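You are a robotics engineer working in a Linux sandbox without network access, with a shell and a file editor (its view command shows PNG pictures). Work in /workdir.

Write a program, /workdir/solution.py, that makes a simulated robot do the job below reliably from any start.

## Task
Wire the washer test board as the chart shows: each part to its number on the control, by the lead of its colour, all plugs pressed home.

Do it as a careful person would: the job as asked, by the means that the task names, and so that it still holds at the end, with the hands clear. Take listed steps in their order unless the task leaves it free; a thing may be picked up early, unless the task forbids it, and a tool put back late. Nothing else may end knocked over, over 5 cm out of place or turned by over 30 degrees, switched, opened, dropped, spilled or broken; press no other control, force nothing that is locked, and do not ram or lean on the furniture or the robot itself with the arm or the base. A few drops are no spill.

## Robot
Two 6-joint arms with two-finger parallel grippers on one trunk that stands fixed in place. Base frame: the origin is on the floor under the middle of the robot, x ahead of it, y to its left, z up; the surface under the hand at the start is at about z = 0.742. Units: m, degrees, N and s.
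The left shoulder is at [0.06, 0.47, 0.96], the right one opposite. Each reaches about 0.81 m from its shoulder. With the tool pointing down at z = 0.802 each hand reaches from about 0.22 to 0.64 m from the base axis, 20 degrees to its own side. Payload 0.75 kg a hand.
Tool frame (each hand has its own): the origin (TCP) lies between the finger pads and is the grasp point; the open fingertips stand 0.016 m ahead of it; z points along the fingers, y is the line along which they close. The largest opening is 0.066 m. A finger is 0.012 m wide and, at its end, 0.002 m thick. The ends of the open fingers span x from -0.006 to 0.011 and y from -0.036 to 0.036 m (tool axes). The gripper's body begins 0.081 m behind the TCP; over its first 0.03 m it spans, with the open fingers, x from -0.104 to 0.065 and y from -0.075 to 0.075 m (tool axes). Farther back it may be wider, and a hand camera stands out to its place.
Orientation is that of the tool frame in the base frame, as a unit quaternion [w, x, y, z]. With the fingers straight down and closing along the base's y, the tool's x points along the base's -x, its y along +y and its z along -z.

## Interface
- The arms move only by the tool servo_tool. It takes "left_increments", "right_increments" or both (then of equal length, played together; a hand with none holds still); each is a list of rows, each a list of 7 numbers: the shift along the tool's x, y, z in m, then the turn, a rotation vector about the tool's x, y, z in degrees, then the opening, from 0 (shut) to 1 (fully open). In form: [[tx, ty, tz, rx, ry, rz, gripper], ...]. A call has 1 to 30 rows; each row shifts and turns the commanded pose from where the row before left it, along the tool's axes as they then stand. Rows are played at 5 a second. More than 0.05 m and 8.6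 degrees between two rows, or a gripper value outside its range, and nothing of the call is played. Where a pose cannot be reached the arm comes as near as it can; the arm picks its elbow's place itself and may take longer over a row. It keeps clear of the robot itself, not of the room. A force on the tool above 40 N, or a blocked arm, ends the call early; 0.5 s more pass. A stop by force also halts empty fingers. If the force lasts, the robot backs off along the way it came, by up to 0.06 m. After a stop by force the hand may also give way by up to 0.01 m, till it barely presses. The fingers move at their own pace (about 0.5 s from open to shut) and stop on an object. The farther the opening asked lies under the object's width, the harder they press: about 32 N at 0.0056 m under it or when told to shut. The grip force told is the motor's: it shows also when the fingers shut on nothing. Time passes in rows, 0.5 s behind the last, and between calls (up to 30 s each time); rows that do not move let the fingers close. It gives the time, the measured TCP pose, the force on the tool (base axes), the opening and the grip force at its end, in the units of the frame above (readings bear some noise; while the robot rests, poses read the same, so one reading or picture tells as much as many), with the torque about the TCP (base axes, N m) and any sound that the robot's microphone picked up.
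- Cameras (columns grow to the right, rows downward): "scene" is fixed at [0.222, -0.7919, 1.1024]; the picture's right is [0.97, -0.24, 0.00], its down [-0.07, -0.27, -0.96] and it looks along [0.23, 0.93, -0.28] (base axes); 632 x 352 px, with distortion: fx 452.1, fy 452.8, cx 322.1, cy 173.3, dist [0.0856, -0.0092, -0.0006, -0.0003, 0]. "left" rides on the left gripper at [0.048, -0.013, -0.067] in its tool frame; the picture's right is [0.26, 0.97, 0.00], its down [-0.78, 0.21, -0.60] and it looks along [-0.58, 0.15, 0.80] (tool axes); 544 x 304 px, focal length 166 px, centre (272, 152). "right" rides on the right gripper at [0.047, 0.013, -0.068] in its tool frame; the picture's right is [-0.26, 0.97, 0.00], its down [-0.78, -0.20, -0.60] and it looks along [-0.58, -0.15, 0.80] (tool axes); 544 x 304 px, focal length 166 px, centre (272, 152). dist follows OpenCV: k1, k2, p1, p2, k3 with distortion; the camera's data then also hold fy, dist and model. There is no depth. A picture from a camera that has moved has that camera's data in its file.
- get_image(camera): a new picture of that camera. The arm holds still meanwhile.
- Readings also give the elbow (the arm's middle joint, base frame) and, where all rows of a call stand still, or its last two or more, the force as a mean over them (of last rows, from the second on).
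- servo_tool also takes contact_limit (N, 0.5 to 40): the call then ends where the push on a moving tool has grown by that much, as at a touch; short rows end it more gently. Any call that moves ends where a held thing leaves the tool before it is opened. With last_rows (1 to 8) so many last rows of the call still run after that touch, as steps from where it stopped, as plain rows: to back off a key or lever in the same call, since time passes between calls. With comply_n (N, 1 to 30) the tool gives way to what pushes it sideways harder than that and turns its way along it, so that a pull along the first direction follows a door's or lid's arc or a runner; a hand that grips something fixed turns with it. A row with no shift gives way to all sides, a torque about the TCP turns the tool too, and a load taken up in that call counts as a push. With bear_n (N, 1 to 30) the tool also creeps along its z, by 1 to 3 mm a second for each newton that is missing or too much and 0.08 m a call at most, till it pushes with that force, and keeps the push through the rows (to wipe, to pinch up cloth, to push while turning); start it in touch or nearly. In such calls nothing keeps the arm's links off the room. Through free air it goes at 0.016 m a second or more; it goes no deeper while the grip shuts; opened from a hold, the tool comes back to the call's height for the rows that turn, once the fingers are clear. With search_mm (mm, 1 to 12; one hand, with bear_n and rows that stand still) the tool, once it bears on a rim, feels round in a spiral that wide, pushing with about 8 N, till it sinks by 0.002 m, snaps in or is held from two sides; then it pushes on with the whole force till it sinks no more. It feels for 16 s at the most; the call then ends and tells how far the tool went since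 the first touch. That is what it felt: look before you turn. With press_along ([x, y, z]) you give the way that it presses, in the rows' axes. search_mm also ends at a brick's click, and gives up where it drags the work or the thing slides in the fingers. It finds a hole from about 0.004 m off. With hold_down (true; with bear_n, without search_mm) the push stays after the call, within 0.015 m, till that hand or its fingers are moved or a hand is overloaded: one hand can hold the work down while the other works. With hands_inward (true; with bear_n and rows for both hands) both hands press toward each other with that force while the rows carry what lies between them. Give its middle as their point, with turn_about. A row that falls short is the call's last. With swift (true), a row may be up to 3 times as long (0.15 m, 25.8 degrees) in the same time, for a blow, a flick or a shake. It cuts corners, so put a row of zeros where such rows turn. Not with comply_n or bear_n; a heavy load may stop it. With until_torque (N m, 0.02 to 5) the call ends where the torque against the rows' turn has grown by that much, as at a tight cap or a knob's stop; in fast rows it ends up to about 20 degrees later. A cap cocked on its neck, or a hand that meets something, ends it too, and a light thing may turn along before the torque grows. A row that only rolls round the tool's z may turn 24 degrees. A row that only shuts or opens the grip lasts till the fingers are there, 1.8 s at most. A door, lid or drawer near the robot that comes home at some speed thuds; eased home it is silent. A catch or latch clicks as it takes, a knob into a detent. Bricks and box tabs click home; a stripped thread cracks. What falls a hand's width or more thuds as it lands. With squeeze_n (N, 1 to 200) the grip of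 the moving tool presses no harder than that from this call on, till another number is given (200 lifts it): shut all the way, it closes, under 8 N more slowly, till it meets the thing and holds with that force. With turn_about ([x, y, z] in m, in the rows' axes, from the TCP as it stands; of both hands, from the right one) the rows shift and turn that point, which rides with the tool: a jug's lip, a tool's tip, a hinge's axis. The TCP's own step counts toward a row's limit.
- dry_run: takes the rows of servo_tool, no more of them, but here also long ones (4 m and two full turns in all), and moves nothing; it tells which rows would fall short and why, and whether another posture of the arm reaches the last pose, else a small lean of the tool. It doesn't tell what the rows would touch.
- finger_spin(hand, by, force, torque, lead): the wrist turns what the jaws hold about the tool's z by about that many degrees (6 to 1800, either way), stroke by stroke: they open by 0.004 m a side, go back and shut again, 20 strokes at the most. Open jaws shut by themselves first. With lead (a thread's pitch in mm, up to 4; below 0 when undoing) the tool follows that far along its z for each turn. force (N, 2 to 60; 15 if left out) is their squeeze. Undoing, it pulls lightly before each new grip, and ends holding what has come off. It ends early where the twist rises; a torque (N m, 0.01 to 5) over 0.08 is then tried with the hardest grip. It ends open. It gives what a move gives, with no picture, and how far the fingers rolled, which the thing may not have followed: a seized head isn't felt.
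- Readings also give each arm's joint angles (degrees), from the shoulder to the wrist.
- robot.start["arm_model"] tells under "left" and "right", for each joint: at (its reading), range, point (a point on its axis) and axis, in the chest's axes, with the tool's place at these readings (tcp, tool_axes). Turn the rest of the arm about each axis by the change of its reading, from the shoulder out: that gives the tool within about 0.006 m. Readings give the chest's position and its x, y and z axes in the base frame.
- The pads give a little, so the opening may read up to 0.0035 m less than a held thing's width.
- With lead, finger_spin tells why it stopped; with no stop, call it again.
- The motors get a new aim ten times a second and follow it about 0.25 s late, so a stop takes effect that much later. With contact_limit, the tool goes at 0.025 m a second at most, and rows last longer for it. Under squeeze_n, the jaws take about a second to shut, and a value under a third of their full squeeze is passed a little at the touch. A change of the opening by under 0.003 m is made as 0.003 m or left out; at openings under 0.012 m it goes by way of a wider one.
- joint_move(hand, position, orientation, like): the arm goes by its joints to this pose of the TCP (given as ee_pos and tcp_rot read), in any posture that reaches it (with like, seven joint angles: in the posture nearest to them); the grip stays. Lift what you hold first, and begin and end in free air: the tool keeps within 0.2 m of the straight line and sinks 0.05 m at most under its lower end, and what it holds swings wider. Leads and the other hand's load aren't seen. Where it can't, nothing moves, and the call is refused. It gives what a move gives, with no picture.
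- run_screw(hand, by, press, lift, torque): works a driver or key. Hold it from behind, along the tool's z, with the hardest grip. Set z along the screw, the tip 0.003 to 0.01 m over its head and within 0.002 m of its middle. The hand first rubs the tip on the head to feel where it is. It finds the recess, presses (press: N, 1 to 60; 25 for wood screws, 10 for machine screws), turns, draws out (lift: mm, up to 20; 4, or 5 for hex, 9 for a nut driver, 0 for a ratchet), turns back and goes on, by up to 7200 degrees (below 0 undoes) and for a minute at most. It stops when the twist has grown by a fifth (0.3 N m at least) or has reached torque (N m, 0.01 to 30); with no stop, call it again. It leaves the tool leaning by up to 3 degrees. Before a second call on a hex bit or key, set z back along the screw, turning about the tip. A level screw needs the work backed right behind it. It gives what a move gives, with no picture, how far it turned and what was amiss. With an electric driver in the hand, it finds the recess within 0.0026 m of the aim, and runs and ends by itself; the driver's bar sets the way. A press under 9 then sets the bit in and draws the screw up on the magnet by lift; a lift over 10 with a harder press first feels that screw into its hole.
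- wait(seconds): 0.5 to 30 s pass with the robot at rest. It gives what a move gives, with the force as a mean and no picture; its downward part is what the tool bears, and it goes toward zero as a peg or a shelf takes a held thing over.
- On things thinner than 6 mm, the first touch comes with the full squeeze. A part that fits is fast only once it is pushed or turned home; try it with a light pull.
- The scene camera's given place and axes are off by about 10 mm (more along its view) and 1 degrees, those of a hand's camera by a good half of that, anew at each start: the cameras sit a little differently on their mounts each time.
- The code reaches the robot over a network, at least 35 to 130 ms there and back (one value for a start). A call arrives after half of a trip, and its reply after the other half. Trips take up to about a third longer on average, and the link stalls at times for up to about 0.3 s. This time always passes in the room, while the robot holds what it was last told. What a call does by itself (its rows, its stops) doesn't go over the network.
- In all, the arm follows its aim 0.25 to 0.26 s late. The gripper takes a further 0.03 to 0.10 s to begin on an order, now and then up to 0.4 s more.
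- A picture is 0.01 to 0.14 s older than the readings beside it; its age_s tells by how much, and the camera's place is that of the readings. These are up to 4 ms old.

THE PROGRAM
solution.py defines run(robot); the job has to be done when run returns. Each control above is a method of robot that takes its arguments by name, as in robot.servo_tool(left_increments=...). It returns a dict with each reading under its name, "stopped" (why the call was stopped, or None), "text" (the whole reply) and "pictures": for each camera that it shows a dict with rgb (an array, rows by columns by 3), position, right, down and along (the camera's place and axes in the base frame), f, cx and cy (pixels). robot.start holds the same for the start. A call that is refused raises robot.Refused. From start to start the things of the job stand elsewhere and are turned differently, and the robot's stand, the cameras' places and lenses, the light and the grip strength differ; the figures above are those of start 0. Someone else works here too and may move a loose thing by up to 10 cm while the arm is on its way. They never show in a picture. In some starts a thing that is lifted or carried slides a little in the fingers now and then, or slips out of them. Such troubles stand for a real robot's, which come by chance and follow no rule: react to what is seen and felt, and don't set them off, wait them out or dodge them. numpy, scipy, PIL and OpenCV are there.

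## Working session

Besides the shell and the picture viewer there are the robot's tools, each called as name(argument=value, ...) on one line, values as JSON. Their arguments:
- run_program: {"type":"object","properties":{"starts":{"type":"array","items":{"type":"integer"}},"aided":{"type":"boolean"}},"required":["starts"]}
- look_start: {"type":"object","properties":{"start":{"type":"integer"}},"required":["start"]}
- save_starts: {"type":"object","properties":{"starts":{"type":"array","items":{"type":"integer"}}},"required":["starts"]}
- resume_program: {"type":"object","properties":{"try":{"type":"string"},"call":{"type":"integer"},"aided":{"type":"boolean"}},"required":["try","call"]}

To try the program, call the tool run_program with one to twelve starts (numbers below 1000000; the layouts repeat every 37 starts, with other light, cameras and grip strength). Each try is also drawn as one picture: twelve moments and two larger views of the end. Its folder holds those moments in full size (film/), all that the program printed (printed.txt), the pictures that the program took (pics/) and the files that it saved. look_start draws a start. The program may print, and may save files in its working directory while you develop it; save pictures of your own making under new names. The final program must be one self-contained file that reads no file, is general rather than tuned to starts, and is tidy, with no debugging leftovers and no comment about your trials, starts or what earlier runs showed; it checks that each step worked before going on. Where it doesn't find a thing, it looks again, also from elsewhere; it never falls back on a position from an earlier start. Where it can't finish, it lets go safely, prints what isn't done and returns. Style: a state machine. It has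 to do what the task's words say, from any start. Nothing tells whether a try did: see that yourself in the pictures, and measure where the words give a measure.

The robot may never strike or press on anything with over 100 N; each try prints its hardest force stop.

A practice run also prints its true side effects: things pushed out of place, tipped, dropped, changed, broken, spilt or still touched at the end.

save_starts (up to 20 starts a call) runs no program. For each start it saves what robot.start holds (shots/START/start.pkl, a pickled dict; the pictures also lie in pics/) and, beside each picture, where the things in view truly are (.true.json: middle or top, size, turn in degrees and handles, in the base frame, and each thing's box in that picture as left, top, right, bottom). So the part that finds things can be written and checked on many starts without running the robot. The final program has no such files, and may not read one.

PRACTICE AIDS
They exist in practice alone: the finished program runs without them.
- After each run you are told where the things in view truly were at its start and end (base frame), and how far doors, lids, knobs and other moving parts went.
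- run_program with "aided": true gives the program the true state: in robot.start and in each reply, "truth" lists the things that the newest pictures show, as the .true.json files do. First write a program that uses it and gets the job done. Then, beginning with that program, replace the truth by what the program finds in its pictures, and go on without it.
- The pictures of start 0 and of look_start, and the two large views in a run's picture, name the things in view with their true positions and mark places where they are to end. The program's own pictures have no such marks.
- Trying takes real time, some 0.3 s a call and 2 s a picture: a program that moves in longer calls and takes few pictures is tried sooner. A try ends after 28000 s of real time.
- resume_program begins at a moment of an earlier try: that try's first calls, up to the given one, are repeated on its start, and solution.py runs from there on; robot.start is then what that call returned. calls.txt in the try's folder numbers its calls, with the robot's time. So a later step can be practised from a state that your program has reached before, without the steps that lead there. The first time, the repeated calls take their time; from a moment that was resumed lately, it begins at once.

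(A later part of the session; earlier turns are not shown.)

View /workdir/view/a.png

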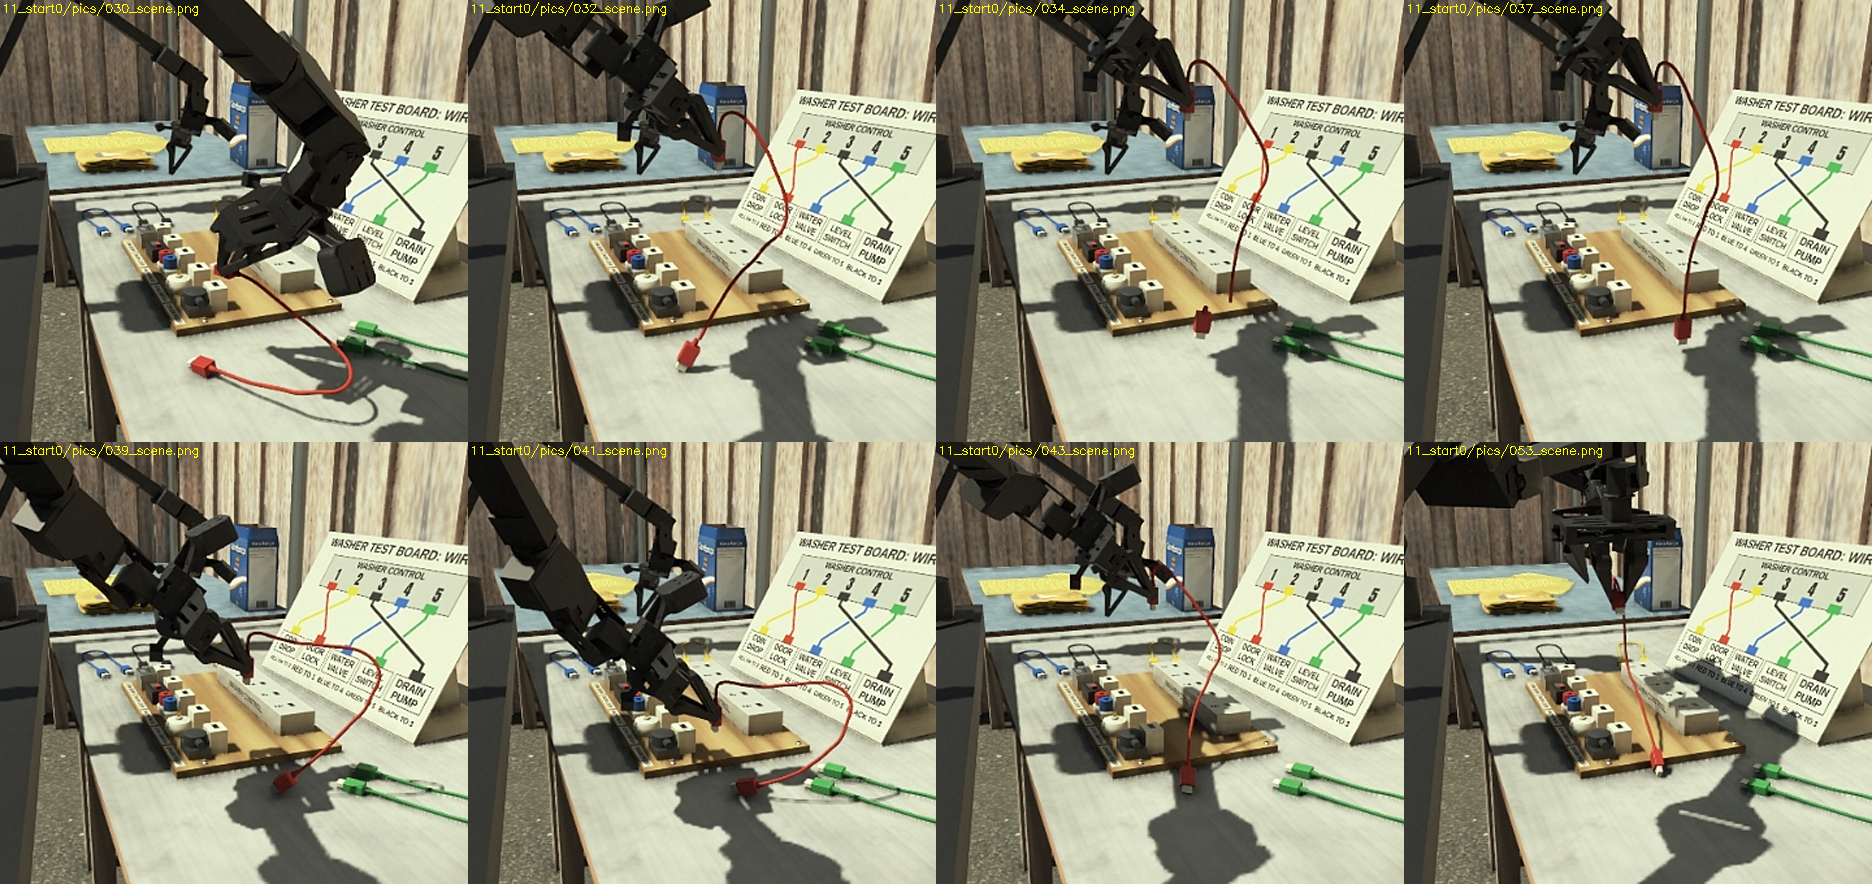

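View /workdir/view/b.png

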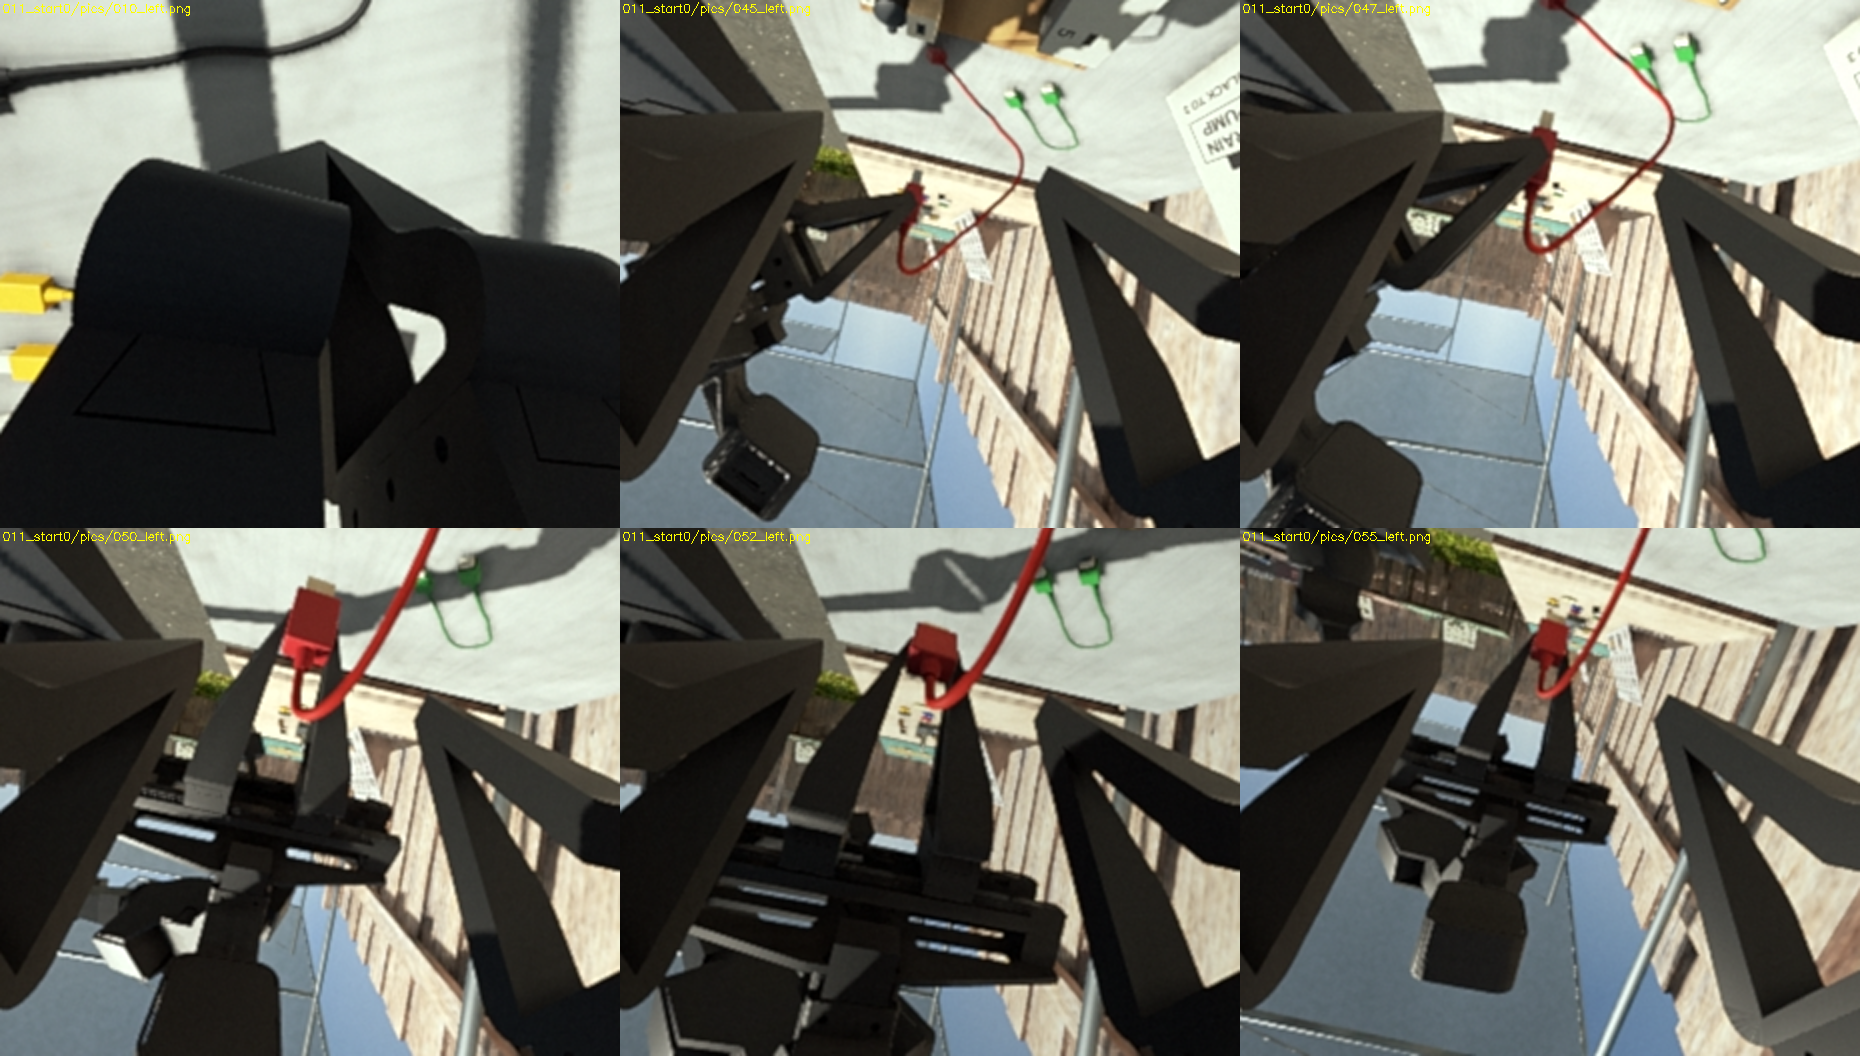

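```bash
cd /workdir
python3 - <<'E'
import cv2,numpy as np,glob
out=[]
for c in ('left','right'):
    A=np.array([cv2.imread(f'shots/{s}/pics/000_{c}.png').astype(float) for s in range(40)])
    out.append(cv2.resize((255*(A.mean(0)/255)**.6).astype(np.uint8),None,fx=1.7,fy=1.7))
cv2.imwrite('view/a.png',np.hstack(out))
F=sorted(glob.glob('runs/011_start0/pics/*right.png'))[1:5];print(F)
ims=[cv2.resize((255*(cv2.imread(f)[90:]/255)**.55).astype(np.uint8),None,fx=3,fy=3,interpolation=cv2.INTER_CUBIC) for f in (F[0],F[2])]
cv2.imwrite('view/b.png',np.vstack(ims))
import pickle
log,mv=pickle.load(open('runs/011_start0/log.pkl','rb'))
print([(l['cam'],l['state'][l['cam']+'_finger_gap']) for l in log[:8]])
E
```

```text
['runs/011_start0/pics/013_right.png', 'runs/011_start0/pics/016_right.png', 'runs/011_start0/pics/018_right.png', 'runs/011_start0/pics/020_right.png']
[('left', 0.066), ('left', 0.04), ('left', 0.02), ('left', 0.0), ('right', 0.066), ('right', 0.04), ('right', 0.02), ('right', 0.0)]
```

View /workdir/view/a.png

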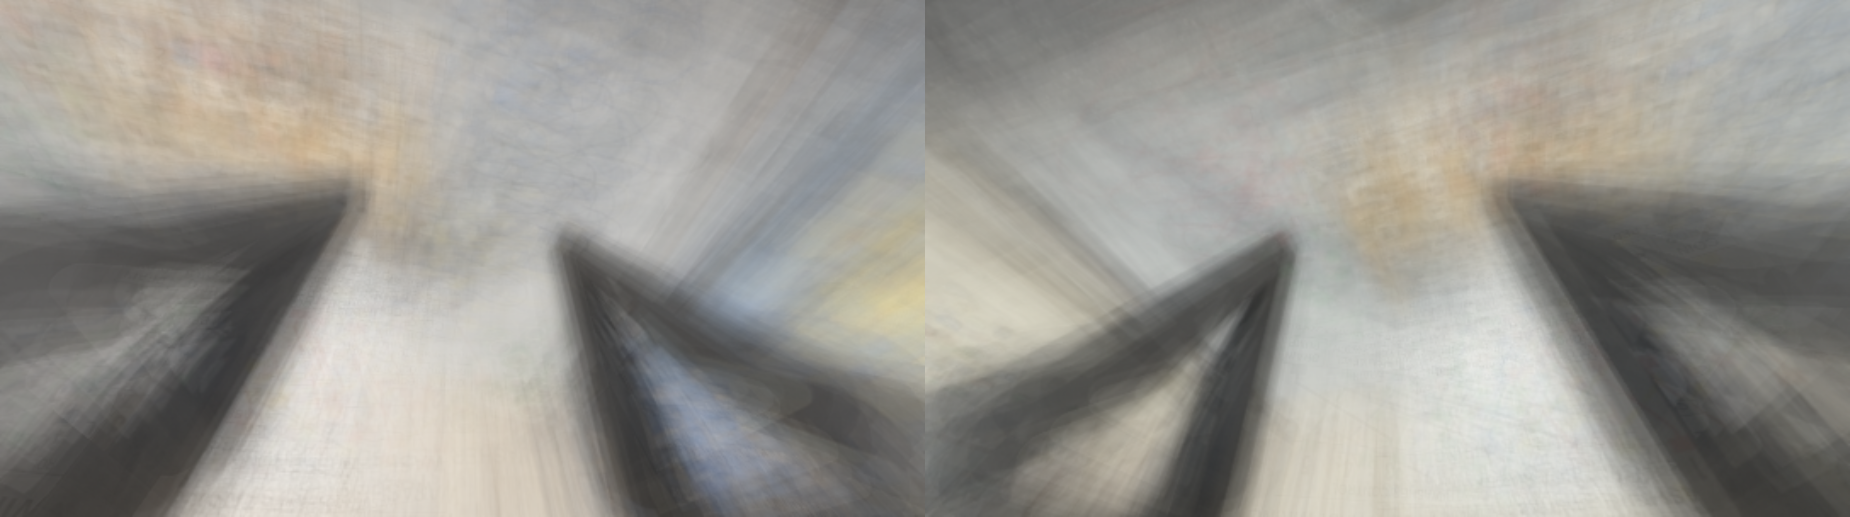

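View /workdir/view/b.png

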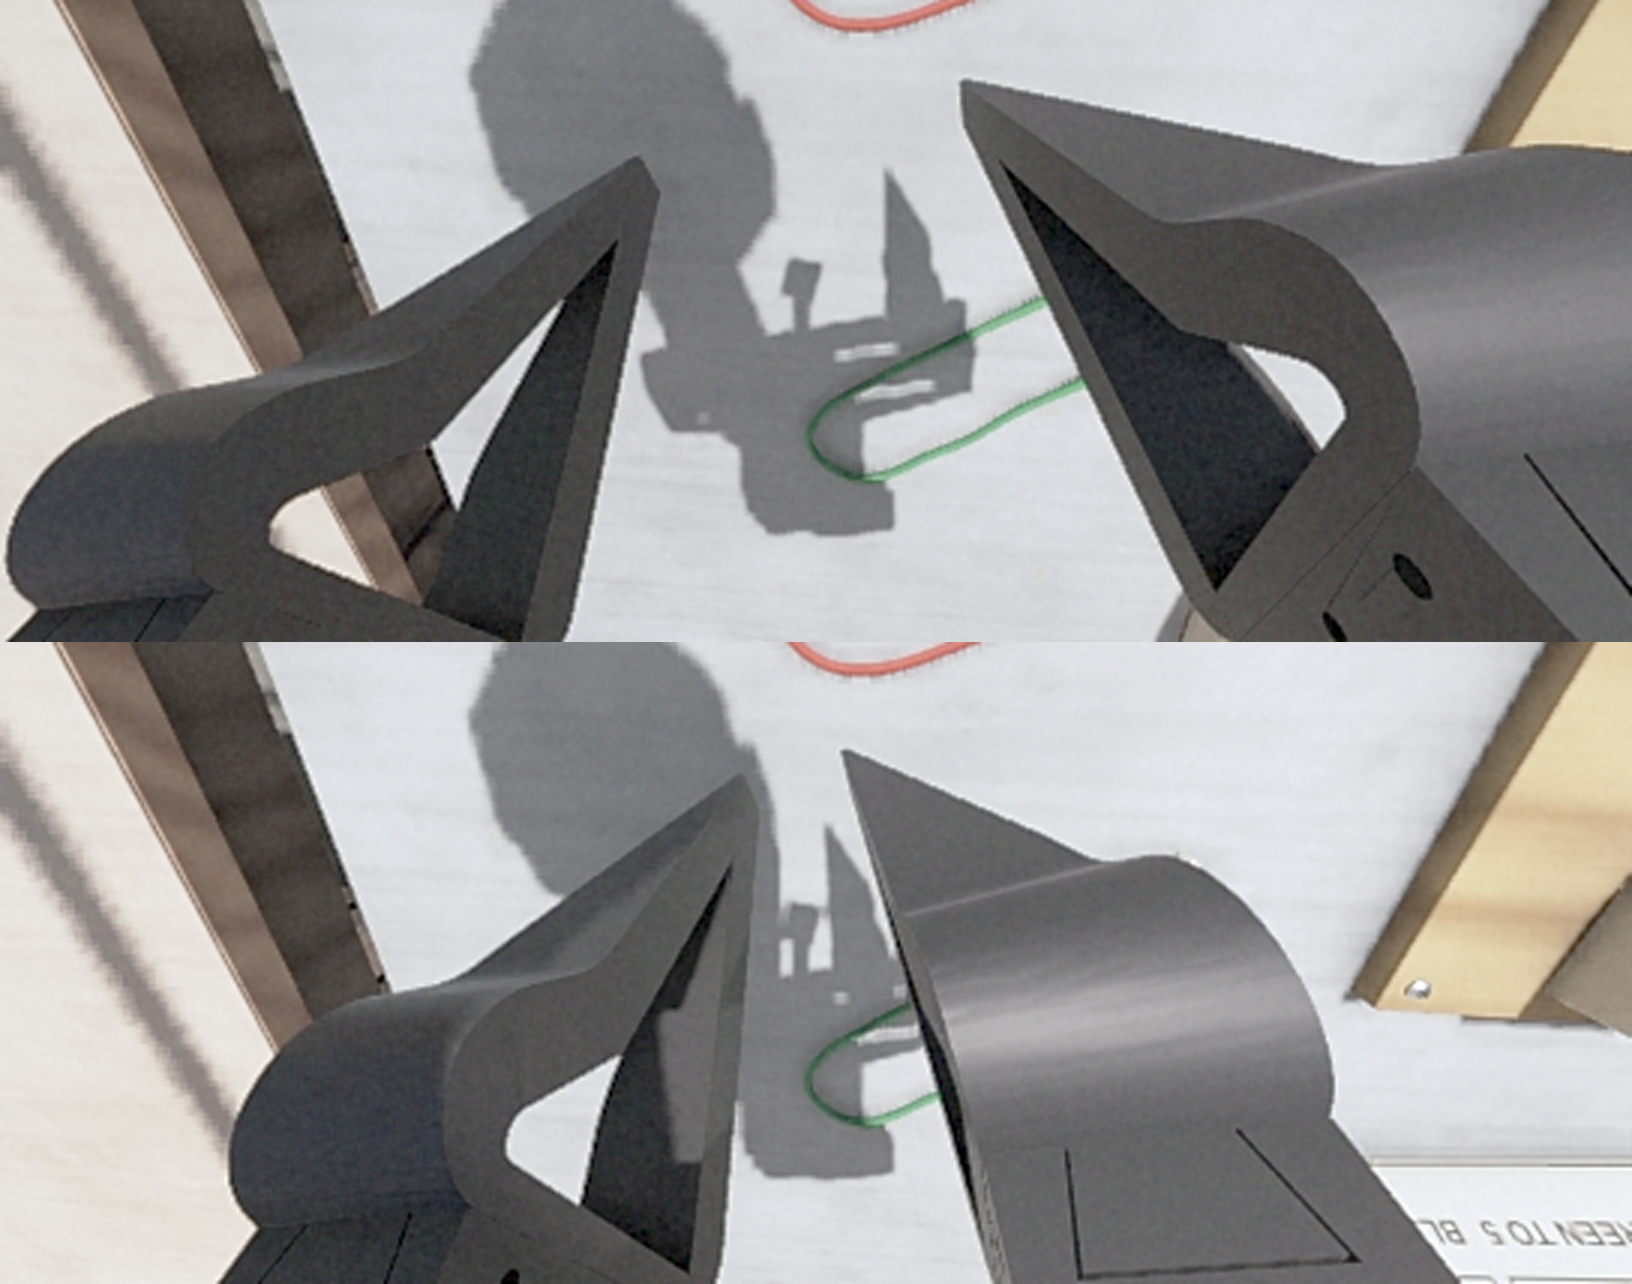

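```bash
cd /workdir && ls && ls dev runs view | head -100
```

```text
dev
pics
runs
shots
solution.py
start0
view
dev:
ba.py
bot0.py
bot1.py
bot2.py
fric.py
fric2.py
grid.py
kin.py
lay.py
lib0.py
mont.py
ortho.py
plot.py

runs:
003_start0
004_start0
005_start0
006_start0
006_start1
007_start0
008_start0
009_start0
010_start0
011_start0

view:
a.png
b.png
c.png
```

```bash
cd /workdir && cat dev/kin.py dev/bot1.py dev/bot2.py; cat dev/mont.py
```

```text
import numpy as np
from scipy.spatial.transform import Rotation as Rot
def q2R(q): return Rot.from_quat([q[1],q[2],q[3],q[0]]).as_matrix()
def R2q(R):
    q=Rot.from_matrix(R).as_quat(); return [float(q[3]),float(q[0]),float(q[1]),float(q[2])]
def rx(d):
    c,s=np.cos(np.radians(d)),np.sin(np.radians(d)); return np.array([[1,0,0],[0,c,-s],[0,s,c]])
def ry(d):
    c,s=np.cos(np.radians(d)),np.sin(np.radians(d)); return np.array([[c,0,s],[0,1,0],[-s,0,c]])
def rz(d):
    c,s=np.cos(np.radians(d)),np.sin(np.radians(d)); return np.array([[c,-s,0],[s,c,0],[0,0,1]])
DOWN=np.diag([-1.,1,-1])
def toolR(yaw,tilt): return rz(yaw)@ry(-tilt)@DOWN
SH={'left':np.array([.06,.47,.96]),'right':np.array([.06,-.47,.96])}
SG={'left':-1,'right':1}
L1,L2,L3,OFF=0.30585,0.3,0.19973,11.227
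def fk(h,q):
    s=SG[h]; A=rz(s*q[0])
    e=SH[h]+A@ry(q[1]+OFF)@[0,0,L1]
    B=A@ry(q[1]+q[2]); w=e+B[:,2]*L2
    R=B@rz(s*q[3])@ry(q[4])@rz(s*q[5])
    return w+R[:,2]*L3,R
def ik(h,p,R,flip=False):
    s=SG[h]; w=p-R[:,2]*L3-SH[h]; d=np.linalg.norm(w)
    if d>L1+L2-1e-4: return None
    yaw=np.degrees(np.arctan2(w[1],w[0]))
    bend=np.degrees(np.arccos((d*d-L1*L1-L2*L2)/(2*L1*L2)))
    up=np.degrees(np.arctan2(np.hypot(w[0],w[1]),w[2])-np.arccos((d*d+L1*L1-L2*L2)/(2*d*L1)))
    M=(rz(yaw)@ry(up+bend)).T@R
    f=-1 if flip else 1
    a=np.degrees(np.arctan2(f*M[1,2],f*M[0,2])); b=f*np.degrees(np.arccos(np.clip(M[2,2],-1,1))); c=np.degrees(np.arctan2(f*M[2,1],-f*M[2,0]))
    return np.array([s*yaw,up-OFF,bend+OFF,s*a,b,s*c])
def q6(j): return np.array([j[0],j[1],*j[3:]],float)
import pickle,time
np.set_printoptions(suppress=True,linewidth=200)
def rv(R): return np.degrees(Rot.from_matrix(R).as_rotvec())
def vr(v): return Rot.from_rotvec(np.radians(v)).as_matrix()
class Bot:
    def __init__(s,robot):
        s.r=robot; s.last=robot.start; s.log=[]; s.mv=[]; s.quiet=False
        s.grip={h:1.0 if s.last[h+'_finger_gap']>0.03 else 0.0 for h in ('left','right')}
        s.cmd={h:s.pose(h) for h in SH}
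    def pose(s,h): return np.array(s.last[h+'_ee_pos']),q2R(s.last[h+'_tcp_rot'])
    def play(s,h,path,hold=0,**kw):
        rows=[];p0,R0=s.cmd[h]
        for p,R in path:
            rows.append([*map(float,R0.T@(p-p0)),*map(float,rv(R0.T@R)),s.grip[h]]);p0,R0=p,R
        rows+=[[0,0,0,0,0,0,s.grip[h]]]*hold
        for i in range(0,len(rows),30):
            s.last=s.r.servo_tool(**{h+'_increments':rows[i:i+30]},**kw)
        s.cmd[h]=(p0,R0)
        s.mv.append((h,p0,R0,kw,{k:v for k,v in s.last.items() if k not in('pictures','truth')}))
        ex=s.rep(h,p0,R0)
        if s.last['stopped'] or 'bear_n' in kw or any('reach' in e for e in ex): s.cmd[h]=s.pose(h)
    def move(s,h,p,R=None,step=0.04,ang=8,**kw):
        p=np.array(p,float);p0,R0=s.cmd[h]
        if R is None: R=R0
        v=rv(R0.T@R);n=max(1,int(np.ceil(max(np.linalg.norm(p-p0)/step,np.linalg.norm(v)/ang))))
        s.play(h,[(p0+(p-p0)*i/n,R0@vr(v*i/n)) for i in range(1,n+1)],**kw)
    def jmove(s,h,p,R,step=0.04,ang=8,**kw):
        a=ik(h,*s.cmd[h]);b=ik(h,np.array(p,float),R)
        n=1
        while True:
            P=[fk(h,a+(b-a)*i/n) for i in range(n+1)]
            if all(np.linalg.norm(x[0]-y[0])<step and np.linalg.norm(rv(x[1].T@y[1]))<ang for x,y in zip(P,P[1:])): break
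            n+=1
        s.play(h,P[1:],**kw)
    def rel(s,h,d,**kw): s.move(h,s.cmd[h][0]+d,**kw)
    def fine(s,h,p,R,n=3):
        for i in range(n):
            a,A=s.pose(h)
            if np.linalg.norm(a-p)<0.001: break
            s.move(h,s.cmd[h][0]+p-a,R@A.T@s.cmd[h][1],step=0.01)
    def setgrip(s,h,g,**kw): s.grip[h]=g; s.play(h,[],hold=2,**kw)
    def rep(s,h,p,R):
        a,A=s.pose(h)
        if not s.quiet: print(h[0],'t',s.last['time'],'at',a.round(4),'err',((a-p)*1000).round(1),rv(A@R.T).round(1),'F',s.last[h+'_contact_force'],'gap',s.last[h+'_finger_gap'],'q',q6(s.last[h+'_joint angles']).round(),s.last['stopped'] or '')
        known=('time','left_','right_','chest','left j','right j','stopped','stops so')
        ex=[l for l in s.last['text'].split('\n') if not l.startswith(known)]
        if ex: print('   >>',ex)
        return ex
    def pic(s,c,tag=''):
        r=s.r.get_image(camera=c); r['tag']=tag; r['cam']=c; r['state']={k:v for k,v in s.last.items() if k not in('pictures','truth')}; s.log.append(r); return r
    def truth(s,c,name):
        T=[t for t in s.pic(c)['truth'] if t['name']==name]
        print('   truth',[{k:v for k,v in t.items() if k not in('name','size','box')} for t in T]); return T
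    def save(s,name='log.pkl'):
        pickle.dump((s.log,s.mv),open(name,'wb'))
DB=np.array([.28,.65,.42,.15,.12,.25])
class Bot2(Bot):
    def __init__(s,robot):
        super().__init__(robot); s.slack={h:np.zeros(6) for h in SH}
    def q(s,h): 
        q=ik(h,*s.pose(h)); return q if q is not None else q6(s.last[h+'_joint angles'])
    def play(s,h,path,hold=0,**kw):
        q0=s.q(h);c0=ik(h,*s.cmd[h]);sl=s.slack[h]
        super().play(h,path,hold,**kw)
        c=c0;moved=np.zeros(6)
        for P in path:
            c1=ik(h,*P);n=np.clip(sl+c1-c,-DB,DB);moved+=c1-c-(n-sl);sl=n;c=c1
        dq=s.q(h)-q0
        if len(path)<=2: sl=np.where(abs(dq)>.12,np.sign(dq)*DB,np.clip(sl-0*moved,-DB,DB))
        s.slack[h]=sl
    def fine(s,h,p,R,n=4,tol=.001):
        for i in range(n):
            a,A=s.pose(h)
            if np.linalg.norm(a-p)<tol: break
            d=ik(h,p,R)-s.q(h)
            want=np.where(abs(d)>.07,np.sign(d)*DB*.9,s.slack[h]*.5)
            s.move(h,*fk(h,ik(h,*s.cmd[h])+d+want-s.slack[h]))
KP=np.array([43,265,227,78,37,10.4])
def jac(h,q):
    p,R=fk(h,q);J=np.zeros((6,6))
    for i in range(6):
        a,A=fk(h,q+np.eye(6)[i]*.01);J[:,i]=np.r_[a-p,Rot.from_matrix(A@R.T).as_rotvec()]/np.radians(.01)
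    return J
def dq_force(h,q,F): return np.degrees(jac(h,q)[:3].T@F/KP)
def qmove(b,h,q,n=1,**kw):
    a=ik(h,*b.cmd[h]); b.play(h,[fk(h,a+(q-a)*i/n) for i in range(1,n+1)],**kw)
import cv2,sys,numpy as np
def mont(files,out,cols=2,scale=1.0,crop=None):
    ims=[]
    for f in files:
        im=cv2.imread(f) if isinstance(f,str) else f
        if crop: im=im[crop[1]:crop[3],crop[0]:crop[2]]
        im=cv2.resize(im,None,fx=scale,fy=scale,interpolation=cv2.INTER_CUBIC)
        if isinstance(f,str): cv2.putText(im,f[-28:],(2,12),0,0.4,(0,255,255),1)
        ims.append(im)
    h=max(i.shape[0] for i in ims);w=max(i.shape[1] for i in ims)
    rows=(len(ims)+cols-1)//cols
    M=np.zeros((rows*h,cols*w,3),np.uint8)
    for k,i in enumerate(ims):
        if i.ndim==2: i=cv2.cvtColor(i,cv2.COLOR_GRAY2BGR)
        M[k//cols*h:k//cols*h+i.shape[0],k%cols*w:k%cols*w+i.shape[1]]=i
    cv2.imwrite(out,M)
if __name__=='__main__':
    out=sys.argv[1];cols=int(sys.argv[2]);sc=float(sys.argv[3]);fs=sys.argv[4:]
    crop=None
    if ',' in fs[0]: crop=[int(v) for v in fs[0].split(',')];fs=fs[1:]
    mont(fs,out,cols,sc,crop)
```

View /workdir/start0/pics/000_scene.png

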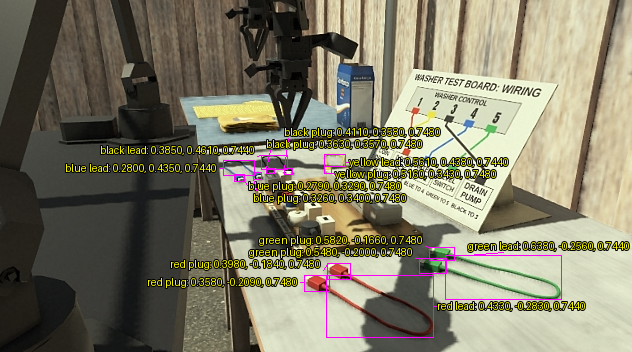

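```bash
cd /workdir && python3 dev/mont.py view/a.png 2 1.6 shots/0/pics/000_left.png shots/0/pics/000_right.png shots/5/pics/000_left.png shots/5/pics/000_right.png && ls runs/*/pics | head -150; cat shots/0/pics/000_right.true.json | head -c 2500
```

```text
runs/003_start0/pics:
000_left.json
000_left.png
000_right.json
000_right.png
000_scene.json
000_scene.png
005_right.json
005_right.png
010_right.json
010_right.png
012_right.json
012_right.png
014_right.json
014_right.png
015_scene.json
015_scene.png
017_right.json
017_right.png
020_right.json
020_right.png
023_right.json
023_right.png
025_right.json
025_right.png
026_scene.json
026_scene.png
028_right.json
028_right.png
031_right.json
031_right.png
033_right.json
033_right.png
034_scene.json
034_scene.png

runs/004_start0/pics:
000_left.json
000_left.png
000_right.json
000_right.png
000_scene.json
000_scene.png
039_left.json
039_left.png
041_left.json
041_left.png
043_left.json
043_left.png
046_left.json
046_left.png
048_left.json
048_left.png
051_left.json
051_left.png
053_left.json
053_left.png
055_left.json
055_left.png
060_left.json
060_left.png
064_left.json
064_left.png
068_left.json
068_left.png
072_right.json
072_right.png
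074_right.json
074_right.png
077_right.json
077_right.png
079_right.json
079_right.png

runs/005_start0/pics:
000_left.json
000_left.png
000_right.json
000_right.png
000_scene.json
000_scene.png
002_right.json
002_right.png
008_right.json
008_right.png
012_right.json
012_right.png
013_scene.json
013_scene.png
015_right.json
015_right.png
017_right.json
017_right.png
018_scene.json
018_scene.png
020_scene.json
020_scene.png
022_scene.json
022_scene.png
024_right.json
024_right.png
025_scene.json
025_scene.png
030_right.json
030_right.png
031_scene.json
031_scene.png
033_left.json
033_left.png

runs/006_start0/pics:
000_left.json
000_left.png
000_right.json
000_right.png
000_scene.json
000_scene.png

runs/006_start1/pics:
000_left.json
000_left.png
000_right.json
000_right.png
000_scene.json
000_scene.png

runs/007_start0/pics:
000_left.json
000_left.png
000_right.json
000_right.png
000_scene.json
000_scene.png

runs/008_start0/pics:
033_right.json
033_right.png
038_right.json
038_right.png
043_right.json
043_right.png
046_right.json
046_right.png
047_scene.json
047_scene.png
049_right.json
049_right.png
050_scene.json
050_scene.png
052_right.json
{"time_s": 0.0, "things": [{"name": "yellow lead", "centre": [0.561, 0.438, 0.744], "corners": [[0.52, 0.362, 0.748], [0.567, 0.352, 0.748], [0.593, 0.496, 0.744], [0.555, 0.505, 0.744]], "top_z": 0.748, "box": [506, 115, 544, 140]}, {"name": "yellow plug", "centre": [0.516, 0.343, 0.748], "size": [0.018, 0.012, 0.041], "yaw": 168.0, "tilt": 90, "foot_top_z": [0.742, 0.754], "box": [500, 111, 530, 123]}, {"name": "yellow plug", "centre": [0.563, 0.333, 0.748], "size": [0.018, 0.012, 0.041], "yaw": 168.0, "tilt": 90, "foot_top_z": [0.742, 0.754], "box": [480, 134, 507, 142]}, {"name": "red lead", "centre": [0.433, -0.283, 0.744],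 "corners": [[0.368, -0.226, 0.748], [0.455, -0.348, 0.744], [0.481, -0.33, 0.744], [0.409, -0.2, 0.748]], "top_z": 0.748, "box": [161, 106, 214, 161]}, {"name": "red plug", "centre": [0.358, -0.209, 0.748], "size": [0.018, 0.012, 0.041], "yaw": 32.0, "tilt": 90, "foot_top_z": [0.742, 0.754], "box": [187, 87, 206, 107]}, {"name": "red plug", "centre": [0.398, -0.184, 0.748], "size": [0.018, 0.012, 0.041], "yaw": 32.0, "tilt": 90, "foot_top_z": [0.742, 0.754], "box": [211, 106, 229, 124]}, {"name": "blue lead", "centre": [0.28, 0.435, 0.744], "corners": [[0.249, 0.495, 0.744], [0.275, 0.348, 0.748], [0.322, 0.359, 0.748], [0.282, 0.506, 0.744]], "top_z": 0.748}, {"name": "blue plug", "centre": [0.279, 0.329, 0.748], "size": [0.018, 0.012, 0.041], "yaw": -167.0, "tilt": 90, "foot_top_z": [0.742, 0.754]}, {"name": "blue plug", "centre": [0.326, 0.34, 0.748], "size": [0.018, 0.012, 0.041], "yaw": -167.0, "tilt": 90, "foot_top_z": [0.742, 0.754]}, {"name": "green lead", "centre": [0.638, -0.256, 0.744], "corners": [[0.562, -0.214, 0.748], [0.673, -0.314, 0.744], [0.697, -0.286, 0.744], [0.596, -0.18, 0.748]], "top_z": 0.748, "box": [216, 179, 252, 212]}, {"name": "green plug", "centre": [0.548, -0.2, 0.748], "size": [0.018, 0.012, 0.041], "yaw": 45.0, "tilt": 90, "foot_top_z": [0.742, 0.754], "box": [233, 166, 244, 179]}, {"name": "green plug", "centre": [0.582, -0.166, 0.748], "size": [0.018, 0.012, 0.041], "yaw": 45.0, "tilt": 90, "foot_top_z": [0.742, 0.754], "box": [250, 174, 262, 186]}, {"name": "black lead", "centre": [0.385, 0.461, 0.744], "corners": [[0.363, 0.376, 0.748], [0.41, 0.377, 0.748], [0.398, 0.532, 0.744], [0.365, 0.528, 0.744]], "top_z": 0.748}, {"name": "black plug", "centre": [0.363, 0.357, 0.748], "size": [0.018, 0.012, 0.041], "yaw": -179.0, "tilt": 90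, "foot_top_z": [0.742, 0.754]}, {"name": "black plug", "centre
```

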